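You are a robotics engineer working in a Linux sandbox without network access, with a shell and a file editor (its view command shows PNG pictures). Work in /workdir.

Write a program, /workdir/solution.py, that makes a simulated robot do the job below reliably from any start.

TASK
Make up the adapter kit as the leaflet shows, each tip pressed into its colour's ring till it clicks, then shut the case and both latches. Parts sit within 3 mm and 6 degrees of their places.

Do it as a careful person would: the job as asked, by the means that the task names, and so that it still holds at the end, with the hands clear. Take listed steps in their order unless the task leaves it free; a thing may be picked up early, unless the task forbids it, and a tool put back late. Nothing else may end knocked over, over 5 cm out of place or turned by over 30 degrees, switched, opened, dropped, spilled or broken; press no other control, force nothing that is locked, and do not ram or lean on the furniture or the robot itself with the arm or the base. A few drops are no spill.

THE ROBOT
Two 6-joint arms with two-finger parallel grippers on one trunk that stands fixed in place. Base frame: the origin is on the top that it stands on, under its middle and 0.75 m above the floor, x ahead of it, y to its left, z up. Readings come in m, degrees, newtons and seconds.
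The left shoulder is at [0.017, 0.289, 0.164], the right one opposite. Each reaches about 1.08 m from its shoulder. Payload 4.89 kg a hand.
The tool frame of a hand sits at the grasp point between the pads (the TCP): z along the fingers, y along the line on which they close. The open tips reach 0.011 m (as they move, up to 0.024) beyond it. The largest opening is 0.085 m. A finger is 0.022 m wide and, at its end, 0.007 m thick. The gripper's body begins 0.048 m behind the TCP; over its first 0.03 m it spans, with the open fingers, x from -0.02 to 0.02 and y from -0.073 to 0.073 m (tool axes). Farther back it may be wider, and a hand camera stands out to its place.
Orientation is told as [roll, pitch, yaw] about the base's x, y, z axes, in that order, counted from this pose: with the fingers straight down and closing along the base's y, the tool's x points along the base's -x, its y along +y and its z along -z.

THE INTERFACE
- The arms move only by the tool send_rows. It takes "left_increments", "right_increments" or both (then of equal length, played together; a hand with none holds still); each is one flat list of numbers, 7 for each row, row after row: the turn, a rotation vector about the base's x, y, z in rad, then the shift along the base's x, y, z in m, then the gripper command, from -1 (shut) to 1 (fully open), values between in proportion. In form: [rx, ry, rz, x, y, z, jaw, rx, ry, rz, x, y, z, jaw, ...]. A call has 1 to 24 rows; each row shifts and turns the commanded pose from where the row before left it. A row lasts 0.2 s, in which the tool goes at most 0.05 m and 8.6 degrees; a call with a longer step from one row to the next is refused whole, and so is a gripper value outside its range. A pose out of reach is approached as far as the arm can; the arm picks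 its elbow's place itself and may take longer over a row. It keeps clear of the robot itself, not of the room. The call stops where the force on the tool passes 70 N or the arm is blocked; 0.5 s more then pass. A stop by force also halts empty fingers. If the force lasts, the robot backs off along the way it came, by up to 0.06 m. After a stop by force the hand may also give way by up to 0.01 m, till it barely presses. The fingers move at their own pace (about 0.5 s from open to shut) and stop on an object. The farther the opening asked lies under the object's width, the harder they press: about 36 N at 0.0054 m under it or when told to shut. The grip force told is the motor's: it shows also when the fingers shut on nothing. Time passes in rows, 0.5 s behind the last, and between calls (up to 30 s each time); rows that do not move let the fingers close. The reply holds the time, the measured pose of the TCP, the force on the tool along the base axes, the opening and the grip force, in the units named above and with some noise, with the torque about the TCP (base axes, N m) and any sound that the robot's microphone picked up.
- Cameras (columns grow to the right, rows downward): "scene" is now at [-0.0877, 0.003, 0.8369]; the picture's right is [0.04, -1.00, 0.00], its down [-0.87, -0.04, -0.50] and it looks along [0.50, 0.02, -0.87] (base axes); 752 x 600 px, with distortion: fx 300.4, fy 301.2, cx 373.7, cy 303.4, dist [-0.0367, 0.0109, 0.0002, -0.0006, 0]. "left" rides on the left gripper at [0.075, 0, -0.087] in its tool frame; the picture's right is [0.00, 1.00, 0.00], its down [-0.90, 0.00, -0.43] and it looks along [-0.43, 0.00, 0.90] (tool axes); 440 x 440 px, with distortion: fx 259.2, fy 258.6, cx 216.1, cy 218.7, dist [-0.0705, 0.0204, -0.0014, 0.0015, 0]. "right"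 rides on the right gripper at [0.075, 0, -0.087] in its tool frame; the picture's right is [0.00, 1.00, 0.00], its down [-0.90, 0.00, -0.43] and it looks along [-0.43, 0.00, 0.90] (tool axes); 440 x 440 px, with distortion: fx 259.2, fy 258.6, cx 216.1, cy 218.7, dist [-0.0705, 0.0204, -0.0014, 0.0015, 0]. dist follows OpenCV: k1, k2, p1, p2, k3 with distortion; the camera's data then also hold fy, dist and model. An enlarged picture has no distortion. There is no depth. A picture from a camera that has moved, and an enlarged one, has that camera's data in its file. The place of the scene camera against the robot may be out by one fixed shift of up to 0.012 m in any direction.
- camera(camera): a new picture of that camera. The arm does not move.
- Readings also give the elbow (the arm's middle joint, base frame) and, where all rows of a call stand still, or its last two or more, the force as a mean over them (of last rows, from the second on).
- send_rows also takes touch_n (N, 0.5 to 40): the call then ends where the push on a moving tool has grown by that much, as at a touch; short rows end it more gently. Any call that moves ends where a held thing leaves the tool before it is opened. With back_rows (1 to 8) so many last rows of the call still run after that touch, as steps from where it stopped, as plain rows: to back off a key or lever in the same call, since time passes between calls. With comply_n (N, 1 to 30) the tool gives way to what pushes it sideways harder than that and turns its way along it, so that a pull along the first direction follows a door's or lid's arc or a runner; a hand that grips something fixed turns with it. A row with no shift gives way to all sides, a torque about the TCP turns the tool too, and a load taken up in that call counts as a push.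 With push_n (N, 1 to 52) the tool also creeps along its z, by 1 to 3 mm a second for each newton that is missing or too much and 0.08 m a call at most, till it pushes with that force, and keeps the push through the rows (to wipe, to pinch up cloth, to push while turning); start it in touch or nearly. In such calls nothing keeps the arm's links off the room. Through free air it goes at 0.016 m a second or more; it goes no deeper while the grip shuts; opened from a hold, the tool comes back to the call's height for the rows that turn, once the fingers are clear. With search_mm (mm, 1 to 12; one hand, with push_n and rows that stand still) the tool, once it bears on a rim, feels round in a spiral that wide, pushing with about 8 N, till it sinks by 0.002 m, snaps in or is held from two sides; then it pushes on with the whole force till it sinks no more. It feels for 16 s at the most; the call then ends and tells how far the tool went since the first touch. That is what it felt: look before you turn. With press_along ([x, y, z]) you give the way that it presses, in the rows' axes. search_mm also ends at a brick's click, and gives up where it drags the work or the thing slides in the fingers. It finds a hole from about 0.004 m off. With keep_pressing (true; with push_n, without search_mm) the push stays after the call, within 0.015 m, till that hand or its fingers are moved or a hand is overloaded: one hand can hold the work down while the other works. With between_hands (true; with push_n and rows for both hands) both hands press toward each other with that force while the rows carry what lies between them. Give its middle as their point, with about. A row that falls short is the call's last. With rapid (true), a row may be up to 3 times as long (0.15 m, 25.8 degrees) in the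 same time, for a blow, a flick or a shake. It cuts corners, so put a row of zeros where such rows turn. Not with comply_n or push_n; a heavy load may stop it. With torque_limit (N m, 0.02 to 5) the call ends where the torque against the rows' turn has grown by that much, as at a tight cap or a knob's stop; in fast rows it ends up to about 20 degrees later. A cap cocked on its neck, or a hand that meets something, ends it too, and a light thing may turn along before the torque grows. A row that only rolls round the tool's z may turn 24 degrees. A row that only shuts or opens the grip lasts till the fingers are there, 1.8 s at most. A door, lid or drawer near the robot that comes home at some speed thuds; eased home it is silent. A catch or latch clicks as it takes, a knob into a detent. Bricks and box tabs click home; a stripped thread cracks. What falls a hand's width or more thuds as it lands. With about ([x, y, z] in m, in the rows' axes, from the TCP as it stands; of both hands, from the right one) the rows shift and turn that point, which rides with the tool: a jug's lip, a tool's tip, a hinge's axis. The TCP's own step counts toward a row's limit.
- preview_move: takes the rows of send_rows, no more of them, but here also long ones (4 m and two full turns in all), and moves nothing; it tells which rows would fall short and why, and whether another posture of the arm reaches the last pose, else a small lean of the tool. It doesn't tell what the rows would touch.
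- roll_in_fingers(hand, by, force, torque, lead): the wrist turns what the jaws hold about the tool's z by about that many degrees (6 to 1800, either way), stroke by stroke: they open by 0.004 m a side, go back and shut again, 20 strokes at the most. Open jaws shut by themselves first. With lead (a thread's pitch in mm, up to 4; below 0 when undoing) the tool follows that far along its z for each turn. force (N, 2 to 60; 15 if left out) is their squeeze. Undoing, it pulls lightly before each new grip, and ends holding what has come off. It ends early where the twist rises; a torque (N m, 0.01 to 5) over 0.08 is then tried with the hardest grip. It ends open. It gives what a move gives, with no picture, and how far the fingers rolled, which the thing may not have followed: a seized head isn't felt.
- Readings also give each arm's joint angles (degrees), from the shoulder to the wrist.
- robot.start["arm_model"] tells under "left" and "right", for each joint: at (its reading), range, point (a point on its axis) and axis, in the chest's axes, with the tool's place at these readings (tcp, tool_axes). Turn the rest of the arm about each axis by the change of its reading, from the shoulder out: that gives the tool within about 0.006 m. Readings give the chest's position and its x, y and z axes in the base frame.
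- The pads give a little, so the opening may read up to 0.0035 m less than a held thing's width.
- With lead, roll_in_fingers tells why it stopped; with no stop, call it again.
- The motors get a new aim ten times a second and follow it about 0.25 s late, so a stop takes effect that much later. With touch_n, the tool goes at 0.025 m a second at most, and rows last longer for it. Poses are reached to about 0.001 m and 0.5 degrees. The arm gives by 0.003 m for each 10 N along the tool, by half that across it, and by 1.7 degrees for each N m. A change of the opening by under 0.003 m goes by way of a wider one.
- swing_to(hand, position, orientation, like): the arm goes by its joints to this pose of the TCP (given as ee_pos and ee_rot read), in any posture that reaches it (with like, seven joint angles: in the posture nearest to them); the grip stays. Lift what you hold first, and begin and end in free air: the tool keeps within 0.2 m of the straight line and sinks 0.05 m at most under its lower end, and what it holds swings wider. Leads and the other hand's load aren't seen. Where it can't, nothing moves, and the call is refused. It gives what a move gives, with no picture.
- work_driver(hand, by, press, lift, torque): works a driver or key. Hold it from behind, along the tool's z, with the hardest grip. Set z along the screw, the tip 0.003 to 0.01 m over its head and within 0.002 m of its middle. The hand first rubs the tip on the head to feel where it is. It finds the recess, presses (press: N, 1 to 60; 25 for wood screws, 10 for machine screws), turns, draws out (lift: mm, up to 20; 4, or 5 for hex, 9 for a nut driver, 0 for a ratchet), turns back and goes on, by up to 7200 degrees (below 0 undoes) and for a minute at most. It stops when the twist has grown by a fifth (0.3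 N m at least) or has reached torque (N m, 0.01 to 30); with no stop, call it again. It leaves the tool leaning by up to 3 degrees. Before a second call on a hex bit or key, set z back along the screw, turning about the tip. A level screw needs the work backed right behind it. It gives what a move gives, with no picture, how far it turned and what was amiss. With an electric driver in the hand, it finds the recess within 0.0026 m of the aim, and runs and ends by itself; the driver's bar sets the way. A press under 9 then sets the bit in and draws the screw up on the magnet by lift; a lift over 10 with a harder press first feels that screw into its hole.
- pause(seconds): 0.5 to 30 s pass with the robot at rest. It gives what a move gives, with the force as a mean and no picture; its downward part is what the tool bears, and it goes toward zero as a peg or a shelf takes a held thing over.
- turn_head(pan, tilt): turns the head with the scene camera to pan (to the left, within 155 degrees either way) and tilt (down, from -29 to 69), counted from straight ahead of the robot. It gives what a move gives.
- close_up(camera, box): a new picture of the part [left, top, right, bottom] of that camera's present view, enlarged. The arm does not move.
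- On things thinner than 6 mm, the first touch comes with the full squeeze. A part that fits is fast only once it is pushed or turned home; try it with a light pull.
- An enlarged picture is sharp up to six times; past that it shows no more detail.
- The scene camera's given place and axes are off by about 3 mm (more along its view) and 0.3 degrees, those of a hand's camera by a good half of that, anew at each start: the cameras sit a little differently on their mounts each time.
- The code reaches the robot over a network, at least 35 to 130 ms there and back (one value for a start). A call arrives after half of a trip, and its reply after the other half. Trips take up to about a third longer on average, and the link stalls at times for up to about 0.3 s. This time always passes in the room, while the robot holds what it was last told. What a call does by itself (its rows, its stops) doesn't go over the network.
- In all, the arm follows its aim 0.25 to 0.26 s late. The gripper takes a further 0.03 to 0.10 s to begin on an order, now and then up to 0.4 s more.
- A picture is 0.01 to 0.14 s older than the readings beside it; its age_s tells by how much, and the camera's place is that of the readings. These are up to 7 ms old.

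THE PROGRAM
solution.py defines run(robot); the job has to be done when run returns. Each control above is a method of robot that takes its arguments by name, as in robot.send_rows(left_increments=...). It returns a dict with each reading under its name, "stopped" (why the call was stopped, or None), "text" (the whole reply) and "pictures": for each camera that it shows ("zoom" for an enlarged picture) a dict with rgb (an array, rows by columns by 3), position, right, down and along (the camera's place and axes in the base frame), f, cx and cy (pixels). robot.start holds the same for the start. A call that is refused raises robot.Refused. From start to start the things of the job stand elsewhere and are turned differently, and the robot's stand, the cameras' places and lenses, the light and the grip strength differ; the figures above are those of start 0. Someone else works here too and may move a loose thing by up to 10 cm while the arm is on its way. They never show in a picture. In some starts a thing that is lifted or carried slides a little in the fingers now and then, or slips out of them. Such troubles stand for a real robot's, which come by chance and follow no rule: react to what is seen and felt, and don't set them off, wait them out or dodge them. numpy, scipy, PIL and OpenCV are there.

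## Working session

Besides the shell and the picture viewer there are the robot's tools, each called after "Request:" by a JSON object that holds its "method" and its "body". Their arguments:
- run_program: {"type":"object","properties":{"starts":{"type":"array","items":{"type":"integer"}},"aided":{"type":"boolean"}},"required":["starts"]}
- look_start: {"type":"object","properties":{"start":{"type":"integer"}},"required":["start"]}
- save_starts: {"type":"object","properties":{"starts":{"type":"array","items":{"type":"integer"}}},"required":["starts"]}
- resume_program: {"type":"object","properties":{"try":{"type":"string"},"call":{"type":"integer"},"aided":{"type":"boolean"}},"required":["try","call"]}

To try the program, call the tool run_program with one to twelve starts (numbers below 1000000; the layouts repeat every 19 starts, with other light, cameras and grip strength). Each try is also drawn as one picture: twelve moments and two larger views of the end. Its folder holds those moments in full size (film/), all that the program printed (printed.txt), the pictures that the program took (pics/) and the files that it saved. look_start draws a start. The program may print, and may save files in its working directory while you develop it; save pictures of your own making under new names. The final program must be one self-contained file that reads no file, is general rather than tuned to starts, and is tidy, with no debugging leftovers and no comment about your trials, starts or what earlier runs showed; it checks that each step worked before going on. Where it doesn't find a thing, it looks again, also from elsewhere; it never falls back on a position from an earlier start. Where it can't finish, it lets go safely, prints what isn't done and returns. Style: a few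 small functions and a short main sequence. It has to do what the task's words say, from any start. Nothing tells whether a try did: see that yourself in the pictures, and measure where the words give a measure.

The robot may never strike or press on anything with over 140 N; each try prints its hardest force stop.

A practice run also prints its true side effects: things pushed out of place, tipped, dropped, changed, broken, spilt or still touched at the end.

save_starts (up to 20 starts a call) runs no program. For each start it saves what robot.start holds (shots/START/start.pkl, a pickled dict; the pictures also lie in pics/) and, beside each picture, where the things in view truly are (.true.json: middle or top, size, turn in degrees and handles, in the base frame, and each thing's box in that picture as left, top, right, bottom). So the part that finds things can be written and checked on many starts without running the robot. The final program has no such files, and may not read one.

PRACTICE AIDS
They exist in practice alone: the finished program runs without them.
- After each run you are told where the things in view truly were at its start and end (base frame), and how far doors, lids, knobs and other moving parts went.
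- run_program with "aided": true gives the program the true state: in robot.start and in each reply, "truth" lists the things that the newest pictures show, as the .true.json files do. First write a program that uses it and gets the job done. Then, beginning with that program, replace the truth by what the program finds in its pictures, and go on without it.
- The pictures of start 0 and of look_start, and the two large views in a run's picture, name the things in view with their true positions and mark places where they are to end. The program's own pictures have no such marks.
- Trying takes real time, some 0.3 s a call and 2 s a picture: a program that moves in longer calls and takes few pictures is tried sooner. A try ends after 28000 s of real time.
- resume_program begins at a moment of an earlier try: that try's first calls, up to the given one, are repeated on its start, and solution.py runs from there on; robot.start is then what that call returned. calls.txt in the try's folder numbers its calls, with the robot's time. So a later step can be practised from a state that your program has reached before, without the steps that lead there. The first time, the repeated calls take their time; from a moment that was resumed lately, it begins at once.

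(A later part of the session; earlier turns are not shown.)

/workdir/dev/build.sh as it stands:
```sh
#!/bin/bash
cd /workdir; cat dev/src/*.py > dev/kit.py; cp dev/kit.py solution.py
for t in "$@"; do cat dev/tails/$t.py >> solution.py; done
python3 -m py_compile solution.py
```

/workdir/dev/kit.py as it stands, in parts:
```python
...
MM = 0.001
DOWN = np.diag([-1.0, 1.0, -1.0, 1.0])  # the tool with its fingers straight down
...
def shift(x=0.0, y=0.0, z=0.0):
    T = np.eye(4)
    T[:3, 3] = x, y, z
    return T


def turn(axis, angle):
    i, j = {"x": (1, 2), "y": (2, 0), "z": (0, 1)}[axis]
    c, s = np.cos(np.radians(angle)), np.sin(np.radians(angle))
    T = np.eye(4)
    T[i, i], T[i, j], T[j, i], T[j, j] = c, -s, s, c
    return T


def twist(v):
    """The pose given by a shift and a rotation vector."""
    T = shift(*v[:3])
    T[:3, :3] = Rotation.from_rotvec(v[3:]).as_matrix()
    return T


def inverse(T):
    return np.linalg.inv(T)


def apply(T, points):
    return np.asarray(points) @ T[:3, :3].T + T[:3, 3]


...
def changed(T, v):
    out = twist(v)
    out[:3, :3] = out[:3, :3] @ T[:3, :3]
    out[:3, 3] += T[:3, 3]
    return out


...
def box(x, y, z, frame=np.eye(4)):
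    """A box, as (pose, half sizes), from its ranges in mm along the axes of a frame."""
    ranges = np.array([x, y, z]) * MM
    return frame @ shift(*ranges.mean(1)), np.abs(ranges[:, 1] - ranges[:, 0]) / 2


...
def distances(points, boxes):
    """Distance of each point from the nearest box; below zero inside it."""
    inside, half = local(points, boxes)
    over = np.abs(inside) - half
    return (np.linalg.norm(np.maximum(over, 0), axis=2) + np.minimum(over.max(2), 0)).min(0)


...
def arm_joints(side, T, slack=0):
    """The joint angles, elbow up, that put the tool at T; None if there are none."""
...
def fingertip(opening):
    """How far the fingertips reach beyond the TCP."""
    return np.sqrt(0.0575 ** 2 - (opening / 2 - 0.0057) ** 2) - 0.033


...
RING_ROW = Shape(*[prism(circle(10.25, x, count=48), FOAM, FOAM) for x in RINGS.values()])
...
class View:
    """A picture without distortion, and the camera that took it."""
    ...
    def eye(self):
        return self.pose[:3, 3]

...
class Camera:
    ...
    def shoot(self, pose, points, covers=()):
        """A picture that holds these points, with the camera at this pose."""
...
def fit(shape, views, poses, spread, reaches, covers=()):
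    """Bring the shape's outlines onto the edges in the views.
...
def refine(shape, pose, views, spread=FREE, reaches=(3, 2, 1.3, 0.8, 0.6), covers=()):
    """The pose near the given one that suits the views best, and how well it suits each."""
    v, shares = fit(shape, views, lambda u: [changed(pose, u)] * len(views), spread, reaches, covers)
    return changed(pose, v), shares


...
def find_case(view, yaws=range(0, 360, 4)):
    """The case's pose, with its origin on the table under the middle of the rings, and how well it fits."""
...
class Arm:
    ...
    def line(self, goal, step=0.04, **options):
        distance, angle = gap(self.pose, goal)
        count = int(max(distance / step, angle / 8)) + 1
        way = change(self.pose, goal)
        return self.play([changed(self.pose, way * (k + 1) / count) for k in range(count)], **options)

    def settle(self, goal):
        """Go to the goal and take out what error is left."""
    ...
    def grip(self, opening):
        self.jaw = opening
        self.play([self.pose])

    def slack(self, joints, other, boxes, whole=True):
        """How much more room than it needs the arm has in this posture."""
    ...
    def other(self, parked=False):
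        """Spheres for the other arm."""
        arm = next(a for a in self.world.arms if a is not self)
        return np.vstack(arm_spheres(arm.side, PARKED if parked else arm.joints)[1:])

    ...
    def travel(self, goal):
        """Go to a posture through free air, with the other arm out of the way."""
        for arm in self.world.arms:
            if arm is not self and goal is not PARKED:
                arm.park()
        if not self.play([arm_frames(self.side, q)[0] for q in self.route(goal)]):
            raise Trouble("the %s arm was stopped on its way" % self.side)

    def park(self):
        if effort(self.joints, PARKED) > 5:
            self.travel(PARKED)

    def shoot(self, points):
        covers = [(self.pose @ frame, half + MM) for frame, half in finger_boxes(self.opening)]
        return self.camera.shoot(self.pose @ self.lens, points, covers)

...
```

View /workdir/out/o.png

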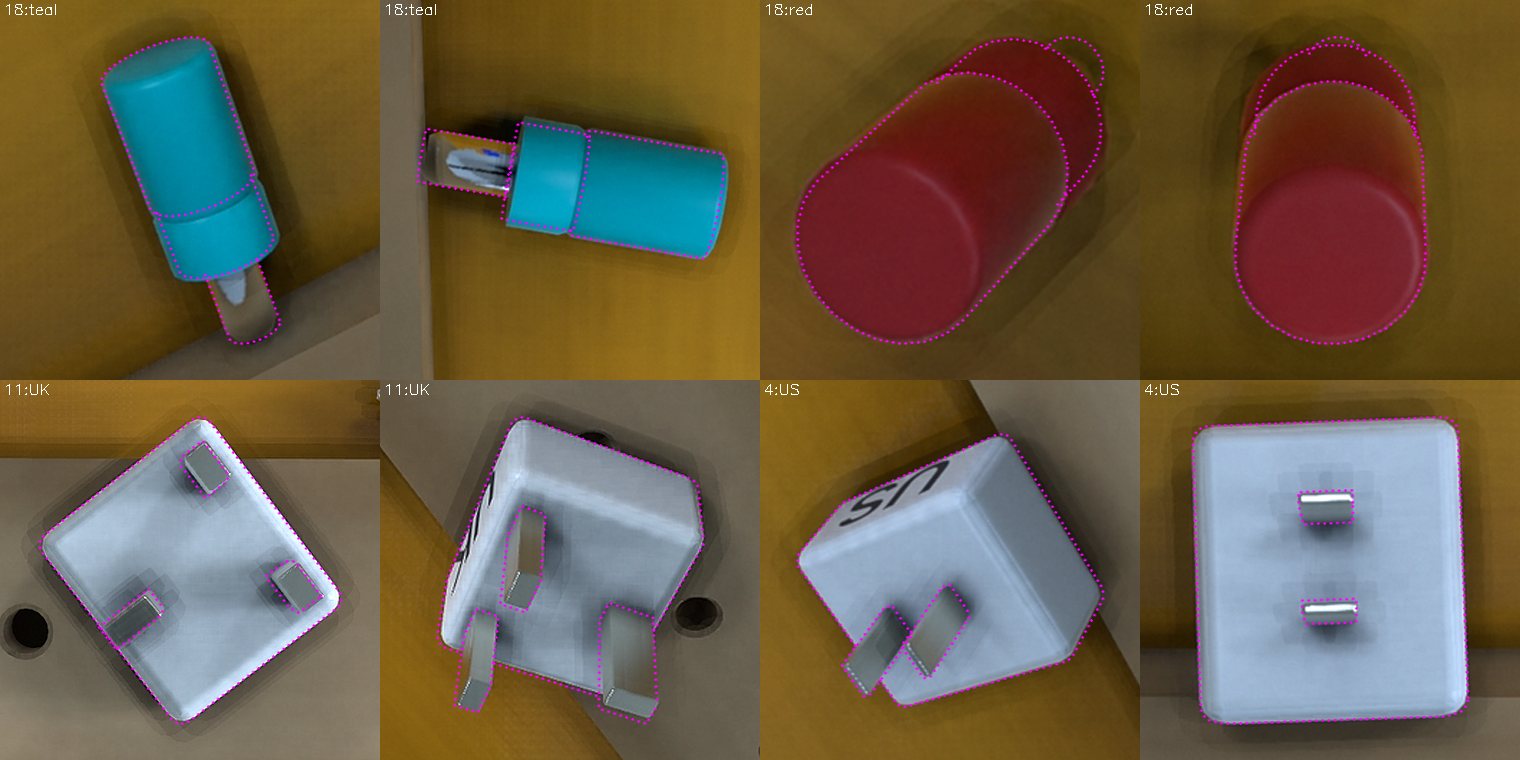

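```bash
cd /workdir/dev; cat > tails/touch.py <<'EOF'

import pickle, time
class W:
    def room(s,p,boxes): return np.minimum.reduce([distances(p,boxes),p[:,2],0.72-p[:,0],0.72-np.abs(p[:,1])])
    def boxes(s): return s.b
def dump(v): return dict(rgb=v.rgb.astype(np.uint8),pose=v.pose,f=v.f,centre=v.centre,covers=v.covers)
def run(robot):
    w=W(); w.b=[box((470,700),(-700,700),(0,200))]
    w.arms=[Arm(robot,s,w) for s in ('left','right')]
    T={t['name']:t for t in robot.start['truth']}
    for a in w.arms: a.park()
    c=T['kit case']; case=shift(*c['centre'][:2])@turn('z',c['yaw'])@shift(y=-0.062)
    w.b=[box((545,700),(-700,700),(0,260)),box((-146,146),(-198,0),(0,43),case@shift(0,0.1665,0.022)@turn('x',-108)),box((100,480),(-500,500),(0,40))]
    out={}
    for a in w.arms:
        vs=[]; pts=apply(case,[[x,y,0.018] for x in (-0.135,0.135) for y in (-0.02,0.02)])
        for yaw,p,r,d in ((0,0,0,.12),(110,0,0,.12),(-110,0,0,.12),(0,0,0,.22),(0,30,0,.14),(0,0,35,.14),(0,0,-35,.14),(0,-20,0,.14),(90,35,0,.14),(-90,35,0,.14)):
            q=arm_joints(a.side,shift(*pts.mean(0))@turn('z',yaw)@turn('y',p)@turn('x',r)@DOWN@shift(z=-d))
            if q is None or a.slack(q,a.other(True),w.b)<0: continue
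            a.travel(q); v=a.shoot(pts); vs.append(dict(dump(v),side=a.side)); 
            if len(vs) in (1,2): robot.pause(seconds=1); vs.append(dict(dump(a.shoot(pts)),side=a.side))
        out[a.side]=vs
        a.grip(0)
        spots={'table':(-20,-110),'foam':(0,28),'brick':(-68,116),'lead':(69,116),'US':(-11,52),'car':(99,52),'ring':(0,0)}
        if a.side=='left': spots={'table':(-20,-110),'foam':(0,28),'EU':(-110.6,52)}
        for n,(x,y) in spots.items():
            P=case@shift(x*MM,y*MM,0.1)@turn('z',90)@DOWN
            a.travel(arm_joints(a.side,P)); a.line(shift(z=-0.05)@P); a.settle(shift(z=-0.05)@P)
            ok=a.line(shift(z=-0.085)@P,step=0.0016,touch_n=2)
            print(a.side,n,ok,(a.pose[2,3]*1000).round(1),(fingertip(a.opening)*1000).round(1),a.opening,'->',((a.pose[2,3]-fingertip(a.opening))*1000).round(1)); a.line(P)
        a.grip(0.085)
    pickle.dump(out,open('cal.pkl','wb'))
EOF
./build.sh touch
```

```text
(no output)
```

Request:
{"method": "run_program", "body": {"starts": [7,18], "aided": true}}

```text
start 7: the program ran to its end; ended at 190 s after 127 calls; force stops 0; side effects: none; picture: runs/018_start7/film.png
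truly, at the start (base frame, m): kit case middle [0.355, 0.05, 0.011], turned -90.0 degrees; white power brick middle [0.383, 0.342, 0.019], turned -84.0 degrees; tied white lead middle [0.315, 0.332, 0.016], turned -87.0 degrees; black car plug middle [0.463, 0.384, 0.012], turned -93.0 degrees; slant pin mains head middle [0.471, -0.345, 0.017], turned -97.0 degrees; round pin mains head middle [0.429, -0.28, 0.041], turned 138.0 degrees; flat pin mains head middle [0.205, -0.38, 0.018], turned 49.0 degrees; three pin mains head middle [0.358, -0.313, 0.037], turned 13.0 degrees; white barrel tip middle [0.216, -0.059, 0.006], turned 96.0 degrees; yellow barrel tip middle [0.273, -0.417, 0.017], turned -9.0 degrees; orange barrel tip middle [0.424, -0.399, 0.017], turned -71.0 degrees; red barrel tip middle [0.352, -0.372, 0.017], turned 38.0 degrees; pink barrel tip middle [0.454, -0.149, 0.006], turned 88.0 degrees; purple barrel tip middle [0.392, -0.383, 0.017], turned -141.0 degrees; blue barrel tip middle [0.454, -0.197, 0.017], turned 163.0 degrees; teal barrel tip middle [0.196, -0.272, 0.006], turned 90.0 degrees
truly, at the end (base frame, m): kit case middle [0.355, 0.05, 0.011], turned -90.0 degrees; white power brick middle [0.383, 0.342, 0.019], turned -84.0 degrees; tied white lead middle [0.315, 0.332, 0.016], turned -87.0 degrees; black car plug middle [0.463, 0.384, 0.012], turned -93.0 degrees; slant pin mains head middle [0.471, -0.345, 0.017], turned -97.0 degrees; round pin mains head middle [0.429, -0.28, 0.041], turned 138.0 degrees; flat pin mains head middle [0.205, -0.38, 0.018], turned 49.0 degrees; three pin mains head middle [0.358, -0.313, 0.037], turned 13.0 degrees; white barrel tip middle [0.216, -0.059, 0.006], turned 96.0 degrees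; yellow barrel tip middle [0.273, -0.417, 0.017], turned -9.0 degrees; orange barrel tip middle [0.424, -0.399, 0.017], turned -71.0 degrees; red barrel tip middle [0.352, -0.372, 0.017], turned 38.0 degrees; pink barrel tip middle [0.454, -0.149, 0.006], turned 88.0 degrees; purple barrel tip middle [0.392, -0.383, 0.017], turned -141.0 degrees; blue barrel tip middle [0.454, -0.197, 0.017], turned 163.0 degrees; teal barrel tip middle [0.196, -0.272, 0.006], turned 90.0 degrees
left table False 24.0 24.2 0.0 -> -0.2
left foam False 42.8 24.2 0.0 -> 18.6
left EU False 31.9 24.2 0.0 -> 7.7
right table False 23.7 24.2 0.0 -> -0.5
right foam False 42.5 24.2 0.0 -> 18.3
right brick False 31.7 24.2 0.0 -> 7.5
right lead False 31.6 24.2 0.0 -> 7.4
right US False 31.8 24.2 0.0 -> 7.6
right car False 31.9 24.2 0.0 -> 7.7
right ring False 43.3 24.2 0.0 -> 19.1

start 18: the program crashed; ended at 57 s after 34 calls; force stops 0; side effects: none; picture: runs/018_start18/film.png
truly, at the start (base frame, m): kit case middle [0.355, 0.1, 0.011], turned -90.0 degrees; white power brick middle [0.43, 0.402, 0.019], turned -78.0 degrees; black car plug middle [0.281, 0.356, 0.016], turned -88.0 degrees; slant pin mains head middle [0.458, -0.214, 0.024], turned -90.0 degrees; round pin mains head middle [0.296, -0.195, 0.041], turned -60.0 degrees; three pin mains head middle [0.351, -0.29, 0.037], turned 80.0 degrees; yellow barrel tip middle [0.388, -0.068, 0.017], turned -46.0 degrees; orange barrel tip middle [0.311, -0.078, 0.017], turned 0.0 degrees; red barrel tip middle [0.374, -0.342, 0.017], turned 123.0 degrees; pink barrel tip middle [0.341, -0.064, 0.006], turned -3.0 degrees; purple barrel tip middle [0.227, -0.037, 0.017], turned -24.0 degrees; blue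 barrel tip middle [0.215, -0.227, 0.017], turned -83.0 degrees; teal barrel tip middle [0.208, -0.16, 0.006], turned 79.0 degrees; green barrel tip middle [0.328, -0.369, 0.017], turned 109.0 degrees; black barrel tip middle [0.2, -0.098, 0.017], turned 128.0 degrees; kit case lid middle [0.521, 0.1, 0.109], turned to 108.0 degrees (shut 0.0, open 108.0)
truly, at the end (base frame, m): kit case middle [0.355, 0.1, 0.011], turned -90.0 degrees; white power brick middle [0.43, 0.402, 0.019], turned -78.0 degrees; tied white lead middle [0.293, 0.495, 0.012], turned -6.0 degrees; slant pin mains head middle [0.458, -0.214, 0.024], turned -90.0 degrees; round pin mains head middle [0.296, -0.195, 0.041], turned -60.0 degrees; flat pin mains head middle [0.243, -0.345, 0.018], turned -107.0 degrees; three pin mains head middle [0.351, -0.29, 0.037], turned 80.0 degrees; white barrel tip middle [0.271, -0.412, 0.006], turned 109.0 degrees; yellow barrel tip middle [0.388, -0.068, 0.017], turned -46.0 degrees; orange barrel tip middle [0.311, -0.078, 0.017], turned 0.0 degrees; red barrel tip middle [0.374, -0.342, 0.017], turned 123.0 degrees; pink barrel tip middle [0.341, -0.064, 0.006], turned -3.0 degrees; purple barrel tip middle [0.227, -0.037, 0.017], turned -24.0 degrees; blue barrel tip middle [0.215, -0.227, 0.017], turned -83.0 degrees; teal barrel tip middle [0.208, -0.16, 0.006], turned 79.0 degrees; green barrel tip middle [0.328, -0.369, 0.017], turned 109.0 degrees
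truly, parts that move: kit case lid turns from 0 (shut) to 108 (open) degrees: 108 at the start, 108 to 108 on the way, 108 at the end; right orange latch turns from 0 (shut) to 80 (open) degrees: 80 at the start, 80 to 80 on the way, 80 at the end; left orange latch turns from 0 (shut) to 80 (open) degrees: 80 at the start, 80 to 80 on the way, 80 at the end
Traceback (most recent call last):
  File "solution.py", line 790, in run
    a.travel(arm_joints(a.side,P)); a.line(shift(z=-0.05)@P); a.settle(shift(z=-0.05)@P)
                                                              ~~~~~~~~^^^^^^^^^^^^^^^^^^
  File "solution.py", line 676, in settle
    raise Trouble("the %s hand does not get to its place" % self.side)
<run_path>.Trouble: the left hand does not get to its place
```

```bash
cd /workdir/dev; tail -4 ../runs/018_start18/calls.txt | cut -c1-300; cat > /tmp/h2.py <<'EOF'
import sys,time; sys.path.insert(0,'/workdir/dev')
from common import *
from kit import *
D=pickle.load(open(glob.glob('/workdir/runs/018_start7/**/cal.pkl',recursive=True)[0],'rb'))
for side,L in D.items():
    vs=[View(v['rgb'],v['pose'],v['f'],v['centre'],v['covers']) for v in L]
    P0,_=find_case(vs[0],[-90])
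    for w in vs:
        P,sh=refine(RING_ROW,P0,[w],(0.02,0.02,0.02,0.01,0.01,0.1),(6,4,3,2,1.3,1,0.8)); print(side,(P[:3,3]*1000).round(1),np.round(sh,2),round(w.f),w.eye.round(3),w.pose[:3,2].round(2))
    for extra in (1e-6,0.03):
      def poses(v): return [w.pose@inverse(twist(v[6:12]))@np.diag([1+v[12],1+v[12],1,1])@inverse(w.pose)@changed(P0,v[:6]) for w in vs]
      v,sh=fit(RING_ROW,vs,poses,(0.02,0.02,0.02,1e-6,1e-6,0.2)+(0.005,)*3+(0.02,)*3+(extra,),(6,4,3,2,1.3,1,0.8,.8))
      print((changed(P0,v[:6])[:3,3]*1000).round(2),(v[6:9]*1000).round(2),np.degrees(v[9:12]).round(2),v[12].round(4),np.round(sh,2))
EOF
python3 /tmp/h2.py
```

```text
31 54.5 s send_rows
32 55.3 s send_rows
33 56.2 s send_rows
34 57.1 s send_rows
left [295.2  49.6   1.6] [0.83] 323 [0.221 0.046 0.224] [ 0.43  0.01 -0.9 ]
left [295.1  49.7   1.3] [0.83] 323 [0.221 0.046 0.225] [ 0.43  0.   -0.9 ]
left [293.4  50.    1.4] [0.85] 331 [ 0.319 -0.021  0.223] [-0.14  0.41 -0.9 ]
left [294.2  48.3   1.6] [0.8] 334 [0.319 0.121 0.223] [-0.14 -0.4  -0.9 ]
left [295.5  50.    1.1] [0.83] 467 [0.219 0.05  0.323] [ 0.43 -0.   -0.9 ]
left [296.   50.    0.3] [0.82] 364 [0.344 0.05  0.251] [-0.08 -0.   -1.  ]
left [295.4  48.6   1.8] [0.84] 395 [ 0.215 -0.083  0.201] [ 0.43  0.52 -0.74]
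left [295.1  50.6   1.1] [0.8] 388 [0.22  0.18  0.202] [ 0.43 -0.52 -0.74]
left [294.8  49.6   2. ] [0.8] 342 [0.145 0.049 0.204] [ 0.71  0.   -0.7 ]
left [2.935e+02 5.100e+01 2.000e-01] [0.82] 378 [0.294 0.118 0.246] [ 0.   -0.17 -0.99]
left [2.949e+02 4.770e+01 1.000e-01] [0.83] 376 [ 0.293 -0.02   0.244] [ 0.01  0.17 -0.99]
[ 2.942e+02  4.926e+01 -7.000e-02] [-0.22 -1.08  0.93] [ 0.13 -0.06 -0.08] -0.0 [0.8  0.81 0.82 0.73 0.81 0.77 0.78 0.76 0.72 0.78 0.75]
[ 2.9418e+02  4.9280e+01 -3.0000e-02] [-0.21 -1.25  1.99] [ 0.09 -0.06 -0.08] -0.0051 [0.81 0.81 0.81 0.76 0.81 0.77 0.79 0.76 0.72 0.78 0.74]
right [295.2  51.3  -0.5] [0.86] 328 [0.217 0.05  0.226] [ 0.43  0.   -0.9 ]
right [295.2  51.2  -0.7] [0.85] 328 [0.217 0.05  0.226] [ 0.43  0.   -0.91]
right [ 2.933e+02  5.200e+01 -2.000e-01] [0.86] 335 [ 0.323 -0.02   0.223] [-0.15  0.41 -0.9 ]
right [293.5  49.3  -0.8] [0.83] 338 [0.32  0.121 0.226] [-0.14 -0.4  -0.91]
right [295.5  50.9  -0.7] [0.85] 470 [0.217 0.05  0.324] [ 0.44 -0.   -0.9 ]
right [293.6  51.3  -1.6] [0.85] 367 [0.343 0.051 0.252] [-0.08  0.   -1.  ]
right [ 2.951e+02  5.210e+01 -1.000e-01] [0.86] 388 [ 0.218 -0.08   0.203] [ 0.43  0.52 -0.74]
right [294.8  50.1  -0.3] [0.83] 396 [0.218 0.183 0.204] [ 0.43 -0.52 -0.74]
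right [295.7  50.7   0. ] [0.84] 341 [0.146 0.048 0.203] [ 0.72 -0.   -0.7 ]
right [293.3  51.   -1.2] [0.85] 380 [0.292 0.122 0.247] [ 0.   -0.17 -0.99]
right [294.   50.6  -1.3] [0.85] 375 [ 0.293 -0.018  0.244] [ 0.    0.17 -0.99]
[293.7   50.83   1.17] [-0.29  0.15 -2.22] [ 0.16 -0.03  0.22] -0.0 [0.81 0.85 0.78 0.8  0.84 0.67 0.85 0.74 0.78 0.84 0.85]
[293.7   50.83   1.19] [-0.3   0.09 -1.79] [ 0.15 -0.02  0.21] -0.0021 [0.82 0.85 0.78 0.8  0.84 0.68 0.85 0.74 0.78 0.84 0.85]
```

```bash
cd /workdir; ls; ls dev dev/src dev/tails; wc -l dev/src/*.py
```

```text
__pycache__
dev
out
pics
runs
shots
solution.py
start0
dev:
ba.py
build.sh
cal.pkl
cal7.npy
common.py
evalrec.py
kit.py
lib0.py
mkcal.py
ov.py
rec.pkl
sheet.py
src
tails

dev/src:
10_geometry.py
20_kit.py
30_vision.py
32_fit.py
34_find.py
40_motion.py

dev/tails:
collect.py
selfcol.py
touch.py
  212 dev/src/10_geometry.py
   84 dev/src/20_kit.py
   74 dev/src/30_vision.py
   85 dev/src/32_fit.py
  173 dev/src/34_find.py
  134 dev/src/40_motion.py
  762 total
```

```bash
cd /workdir/dev; cat src/10_geometry.py src/20_kit.py
```

```text
"""Pack the universal adapter kit in the leaflet's order, shut the case and latch it.

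Lengths are in metres, angles in degrees, poses are 4 x 4 matrices in the base frame.
"""
import functools
import itertools

import cv2
import numpy as np
from scipy import ndimage
from scipy.optimize import least_squares
from scipy.spatial import ConvexHull
from scipy.spatial.transform import Rotation

MM = 0.001
DOWN = np.diag([-1.0, 1.0, -1.0, 1.0])  # the tool with its fingers straight down


class Trouble(Exception):
    """A step did not work out."""


# ---------------------------------------------------------------- geometry

def shift(x=0.0, y=0.0, z=0.0):
    T = np.eye(4)
    T[:3, 3] = x, y, z
    return T


def turn(axis, angle):
    i, j = {"x": (1, 2), "y": (2, 0), "z": (0, 1)}[axis]
    c, s = np.cos(np.radians(angle)), np.sin(np.radians(angle))
    T = np.eye(4)
    T[i, i], T[i, j], T[j, i], T[j, j] = c, -s, s, c
    return T


def twist(v):
    """The pose given by a shift and a rotation vector."""
    T = shift(*v[:3])
    T[:3, :3] = Rotation.from_rotvec(v[3:]).as_matrix()
    return T


def inverse(T):
    return np.linalg.inv(T)


def apply(T, points):
    return np.asarray(points) @ T[:3, :3].T + T[:3, 3]


def change(A, B):
    """Shift and rotation vector, in base axes, that lead from pose A to pose B."""
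    return np.r_[B[:3, 3] - A[:3, 3], Rotation.from_matrix(B[:3, :3] @ A[:3, :3].T).as_rotvec()]


def changed(T, v):
    out = twist(v)
    out[:3, :3] = out[:3, :3] @ T[:3, :3]
    out[:3, 3] += T[:3, 3]
    return out


def gap(A, B):
    """Distance and angle between two poses."""
    v = change(A, B)
    return np.linalg.norm(v[:3]), np.degrees(np.linalg.norm(v[3:]))


def angle_between(a, b):
    return np.degrees(np.arctan2(np.linalg.norm(np.cross(a, b)), np.dot(a, b)))


def heading(T):
    return np.degrees(np.arctan2(T[1, 0], T[0, 0]))


def box(x, y, z, frame=np.eye(4)):
    """A box, as (pose, half sizes), from its ranges in mm along the axes of a frame."""
    ranges = np.array([x, y, z]) * MM
    return frame @ shift(*ranges.mean(1)), np.abs(ranges[:, 1] - ranges[:, 0]) / 2


def local(points, boxes):
    """The points in the frame of each box, and the boxes' half sizes."""
    frames = np.array([b[0] for b in boxes])
    return (points[None] - frames[:, None, :3, 3]) @ frames[:, :3, :3], np.array([b[1] for b in boxes])[:, None]


def distances(points, boxes):
    """Distance of each point from the nearest box; below zero inside it."""
    inside, half = local(points, boxes)
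    over = np.abs(inside) - half
    return (np.linalg.norm(np.maximum(over, 0), axis=2) + np.minimum(over.max(2), 0)).min(0)


def hidden(eye, points, boxes):
    """Which points have a box between them and the eye."""
    if not boxes:
        return np.zeros(len(points), bool)
    ends, half = local(points, boxes)
    start, _ = local(eye[None], boxes)
    way = ends - start + 1e-12
    a, b = (-half - start) / way, (half - start) / way
    enter, leave = np.minimum(a, b).max(2), np.maximum(a, b).min(2)
    return ((enter < leave) & (enter < 0.997) & (leave > 0)).any(0)


def skin(boxes, pitch):
    """Points all over the faces of the boxes."""
    out = []
    for frame, half in boxes:
        axes = [np.linspace(-h, h, int(np.ceil(2 * h / pitch)) + 1) for h in half]
        grid = np.stack(np.meshgrid(*axes), -1).reshape(-1, 3)
        out.append(apply(frame, grid[(np.abs(grid) > half - 1e-9).any(1)]))
    return np.vstack(out)


# ---------------------------------------------------------------- the robot's shape

MIRROR = np.diag([1.0, -1.0, 1.0, 1.0])  # the left arm is the mirror image of the right one
BASE = np.array([0.06, -0.42, 0.164])
UPPER, FORE, OFFSET, WRIST, TOOL = 0.425, 0.392, 0.134, 0.1, 0.242
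JOINT_RANGE = np.array([[-168, 168], [-93, 110], [8, 157], [-64, 271], [15, 165], [-172, 172]])
PARKED = np.array([20.0, -25.0, 65.0, 40.0, 90.0, 0.0])  # clear of the other arm and of the scene camera's view


def arm_frames(side, joints):
    """The tool's pose and the corners of the arm, from the shoulder outward."""
    pan, lift, bend, pitch, yaw, roll = joints
    T = shift(*BASE) @ turn("z", pan) @ turn("y", lift)
    corners = [BASE, apply(T, [0, 0.138, 0]), apply(T, [0, 0.138, UPPER])]
    for step in (shift(z=UPPER) @ turn("y", bend), shift(z=FORE), turn("y", -pitch) @ shift(y=OFFSET),
                 shift(x=WRIST) @ turn("x", 90 - yaw)):
        T = T @ step
        corners.append(T[:3, 3])
    T = T @ shift(z=-TOOL) @ DOWN @ turn("z", roll)
    return (T, np.array(corners)) if side == "right" else (MIRROR @ T @ MIRROR, apply(MIRROR, corners))


def arm_joints(side, T, slack=0):
    """The joint angles, elbow up, that put the tool at T; None if there are none."""
    T = T if side == "right" else MIRROR @ T @ MIRROR
    x, z = T[:3, 0], T[:3, 2]
    wrist = T[:3, 3] - TOOL * z - BASE
    if np.hypot(*wrist[:2]) < OFFSET * 1.05:
        return None
    pan = np.arctan2(wrist[1], wrist[0]) - np.arcsin(OFFSET / np.hypot(*wrist[:2]))
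    ahead, left = np.array([np.cos(pan), np.sin(pan), 0]), np.array([-np.sin(pan), np.cos(pan), 0])
    slope = np.arctan2(-z @ ahead, -z[2])
    link = np.cos(slope) * ahead - [0, 0, np.sin(slope)]
    out, up = (wrist - WRIST * link) @ ahead, (wrist - WRIST * link)[2]
    cosine = (out ** 2 + up ** 2 - UPPER ** 2 - FORE ** 2) / (2 * UPPER * FORE)
    if abs(cosine) > 1:
        return None
    bend = np.arccos(cosine)
    lift = np.arctan2(out, up) - np.arctan2(FORE * np.sin(bend), UPPER + FORE * cosine)
    roll = np.arctan2(x @ np.cross(link, z), -x @ link)
    joints = np.degrees([pan, lift, bend, lift + bend - slope, np.arccos(z @ left), roll])
    return joints if ((joints > JOINT_RANGE[:, 0] - slack) & (joints < JOINT_RANGE[:, 1] + slack)).all() else None


def fingertip(opening):
    """How far the fingertips reach beyond the TCP."""
    return np.sqrt(0.0575 ** 2 - (opening / 2 - 0.0057) ** 2) - 0.033


def finger_boxes(opening):
    h, end = opening / 2 / MM, fingertip(opening) / MM
    return [box((-wide, wide), (s * h, s * (h + thick)), (end - top, end - foot))
            for s in (-1, 1) for wide, thick, foot, top in ((11, 7.5, 0, 38), (7.5, 13.5, 6, 42), (14, 33, 41, 60))]


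def palm_boxes(opening):
    h = opening / 2 / MM
    return [box((-19.5, 19.5), (-64 - h / 4, 64 + h / 4), (-95, -53)),
            box((-18, 18), (-min(h + 44, 75), min(h + 44, 75)), (-53, fingertip(opening) / MM - 60)),
            box((-36, 36), (-36, 36), (-150, -93)),
            box((64, 98), (-19, 19), (-117, -78)), box((36, 70), (-8, 8), (-127, -100))]


def beads(a, b, radius):
    """Spheres (x, y, z, radius) that fill the link from a to b."""
    centres = np.linspace(a, b, int(np.linalg.norm(np.subtract(b, a)) / 0.04) + 2)
    return np.c_[centres, np.full(len(centres), radius)]


def arm_spheres(side, joints):
    """The tool's pose, and spheres for the upper arm, the forearm, the wrist and the gripper."""
    T, (base, shoulder, elbow, knee, wrist1, wrist2, wrist3) = arm_frames(side, joints)
    upper = [beads(base * [1, 1, 0], base, 0.062), beads(base, base + 1.08 * (shoulder - base), 0.062),
             beads(shoulder, elbow, 0.055), beads(elbow, knee, 0.06)]
    wrist = [beads(wrist1, wrist2 + 0.1 * (wrist2 - wrist1), 0.043), beads(wrist2, wrist3, 0.043),
             beads(apply(T, [0, 0, -0.255]), apply(T, [0, 0, -0.135]), 0.041)]
    return T, np.vstack(upper), beads(knee, wrist1, 0.043), np.vstack(wrist), carried(T, GRIPPER)


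def carried(T, spheres):
    return np.c_[apply(T, spheres[:, :3]), spheres[:, 3]]


def spacing(a, b):
    """The narrowest gap between two sets of spheres."""
    return (np.linalg.norm(a[:, None, :3] - b[None, :, :3], axis=2) - a[:, None, 3] - b[None, :, 3]).min()


GRIPPER = np.vstack([[0, 0, -0.11, 0.041], beads([0, -0.055, -0.07], [0, 0.055, -0.07], 0.022),
                     beads([0, -0.05, -0.025], [0, 0.05, -0.025], 0.022),
                     beads([0.04, 0, -0.115], [0.08, 0, -0.097], 0.025)])
POLE = beads([0, 0, 0], [-0.04, 0, 0.85], 0.035)


# ---------------------------------------------------------------- the kit's shapes, in mm

def prism(corners, bottom, top):
    return np.array([[x, y, z] for x, y in corners for z in (bottom, top)], float)


def circle(radius, x=0.0, y=0.0, count=24):
    angles = np.linspace(0, 2 * np.pi, count, endpoint=False)
    return np.c_[x + radius * np.cos(angles), y + radius * np.sin(angles)]


def rectangle(length, width, x=0.0, y=0.0, angle=0.0, corner=0.0):
    centres = np.array([[1, 1], [-1, 1], [-1, -1], [1, -1]]) * (np.array([length, width]) / 2 - corner)
    rim = np.vstack([circle(corner, *centre) for centre in centres]) if corner else centres
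    return rim @ turn("z", angle)[:2, :2].T + [x, y]


def rounded(length, width, height, corner):
    return np.vstack([prism(rectangle(length - 2 * inset, width - 2 * inset, corner=corner - inset), -z, z)
                      for inset, z in ((0, height / 2 - corner), (0.3 * corner, height / 2 - 0.3 * corner),
                                       (corner, height / 2))])


class Shape:
    """A thing made of convex pieces, whose outlines show in a picture. The first piece is its body."""

    def __init__(self, *pieces):
        self.pieces = [np.float64(piece) * MM for piece in pieces]
        self.points = np.vstack(self.pieces)
        self.solids = [ConvexHull(piece).equations for piece in self.pieces if np.ptp(piece, axis=0).min() > 0]
        self.bounds = [box(*zip(piece.min(0), piece.max(0))) for piece in pieces]

    def boxes(self, pose):
        return [(pose @ frame, half) for frame, half in self.bounds]

    def hides(self, eye, points):
        """Which of these points on it are behind one of its own pieces."""
        out = np.zeros(len(points), bool)
        for faces in self.solids:
            start = faces[:, :3] @ eye + faces[:, 3] + 0.25 * MM
            way = (points - eye) @ faces[:, :3].T + 1e-12
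            cut = -start / way
            enter, leave = np.where(way < 0, cut, 0).max(1), np.where(way > 0, cut, 1).min(1)
            out |= enter < np.minimum(leave, 1)
        return out


def mains_head(*pins):
    return Shape(rounded(38, 34, 20, 2), *pins)


def barrel_tip(pin):
    return Shape(prism(circle(6), -3.5, 11.5), prism(circle(5.5), -11.5, -3.5), prism(circle(pin / 2), -21.5, -11.5))


FOAM = 17.3
TIPS = dict(white=3.0, yellow=3.5, orange=4.0, red=4.5, pink=4.8, purple=5.0, blue=5.5, teal=6.0, green=6.3, black=6.5)
RINGS = {colour: 26 * k - 117.0 for k, colour in enumerate(TIPS)}
POCKETS = {"brick": (111, 47, -68, 116.5), "lead": (101, 35, 69.3, 116.5), "car plug": (69, 24, 99, 51.7),
           "EU": (39, 35, -110.6, 51.8), "UK": (39, 35, -60.8, 51.8), "US": (39, 35, -11.1, 51.8),
           "AU": (39, 35, 38.3, 51.8)}
SHAPES = {
    "brick": Shape(rounded(110, 46, 30, 3)),
    "lead": Shape(prism(rectangle(100, 34, corner=16.9), -10, 10)),
    "car plug": Shape(rounded(38, 23, 23, 2) - [15, 0, 0], prism(circle(10), 4, 24)[:, ::-1],
                      prism(circle(2.5), 24, 34)[:, ::-1]),
    "EU": mains_head(prism([(17.5, 0), (12.5, 6.8), (-12.5, 6.8), (-17.5, 0), (-12.5, -6.8), (12.5, -6.8)], 10, 20),
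                     *[prism(circle(2, x, 0, 8), 20, 39) for x in (-9.5, 9.5)]),
    "UK": mains_head(prism(rectangle(4, 8, 0, 11), 10, 32),
                     *[prism(rectangle(6.3, 4, x, -11), 10, 27.5) for x in (-11, 11)]),
    "US": mains_head(*[prism(rectangle(1.5, 6.3, x, 0), 10, 26) for x in (-6.35, 6.35)]),
    "AU": mains_head(*[prism(rectangle(1.6, 6.3, 6.85 * s, 0, 30 * s), 10, 27) for s in (-1, 1)]),
    **{colour: barrel_tip(pin) for colour, pin in TIPS.items()}}
HEADS = ("EU", "UK", "US", "AU")
HEAD_BODY = mains_head()
RING_ROW = Shape(*[prism(circle(10.25, x, count=48), FOAM, FOAM) for x in RINGS.values()])
BOARD = Shape(prism(rectangle(230, 205), 0, 16))
TRAY = Shape(prism(rectangle(220, 170, corner=12), 12, 12))
PAINT = {"white": (1.53, 1.5, 1.5), "yellow": (1.6, 1.32, 0.29), "orange": (1.67, 0.77, 0.26),  # the foam is 1
         "red": (1.42, 0.28, 0.29), "pink": (1.73, 1.03, 1.32), "purple": (0.83, 0.4, 1.2), "blue": (0.1, 0.53, 1.42),
         "teal": (0.03, 1.35, 1.45), "green": (0.03, 1.0, 0.42), "black": (0.27, 0.27, 0.28),
         "wood": (1.26, 0.8, 0.24), "shade": (0.95, 0.52, 0.14), "board": (1.07, 0.84, 0.6), "case": (0.25, 0.42, 0.6)}
```

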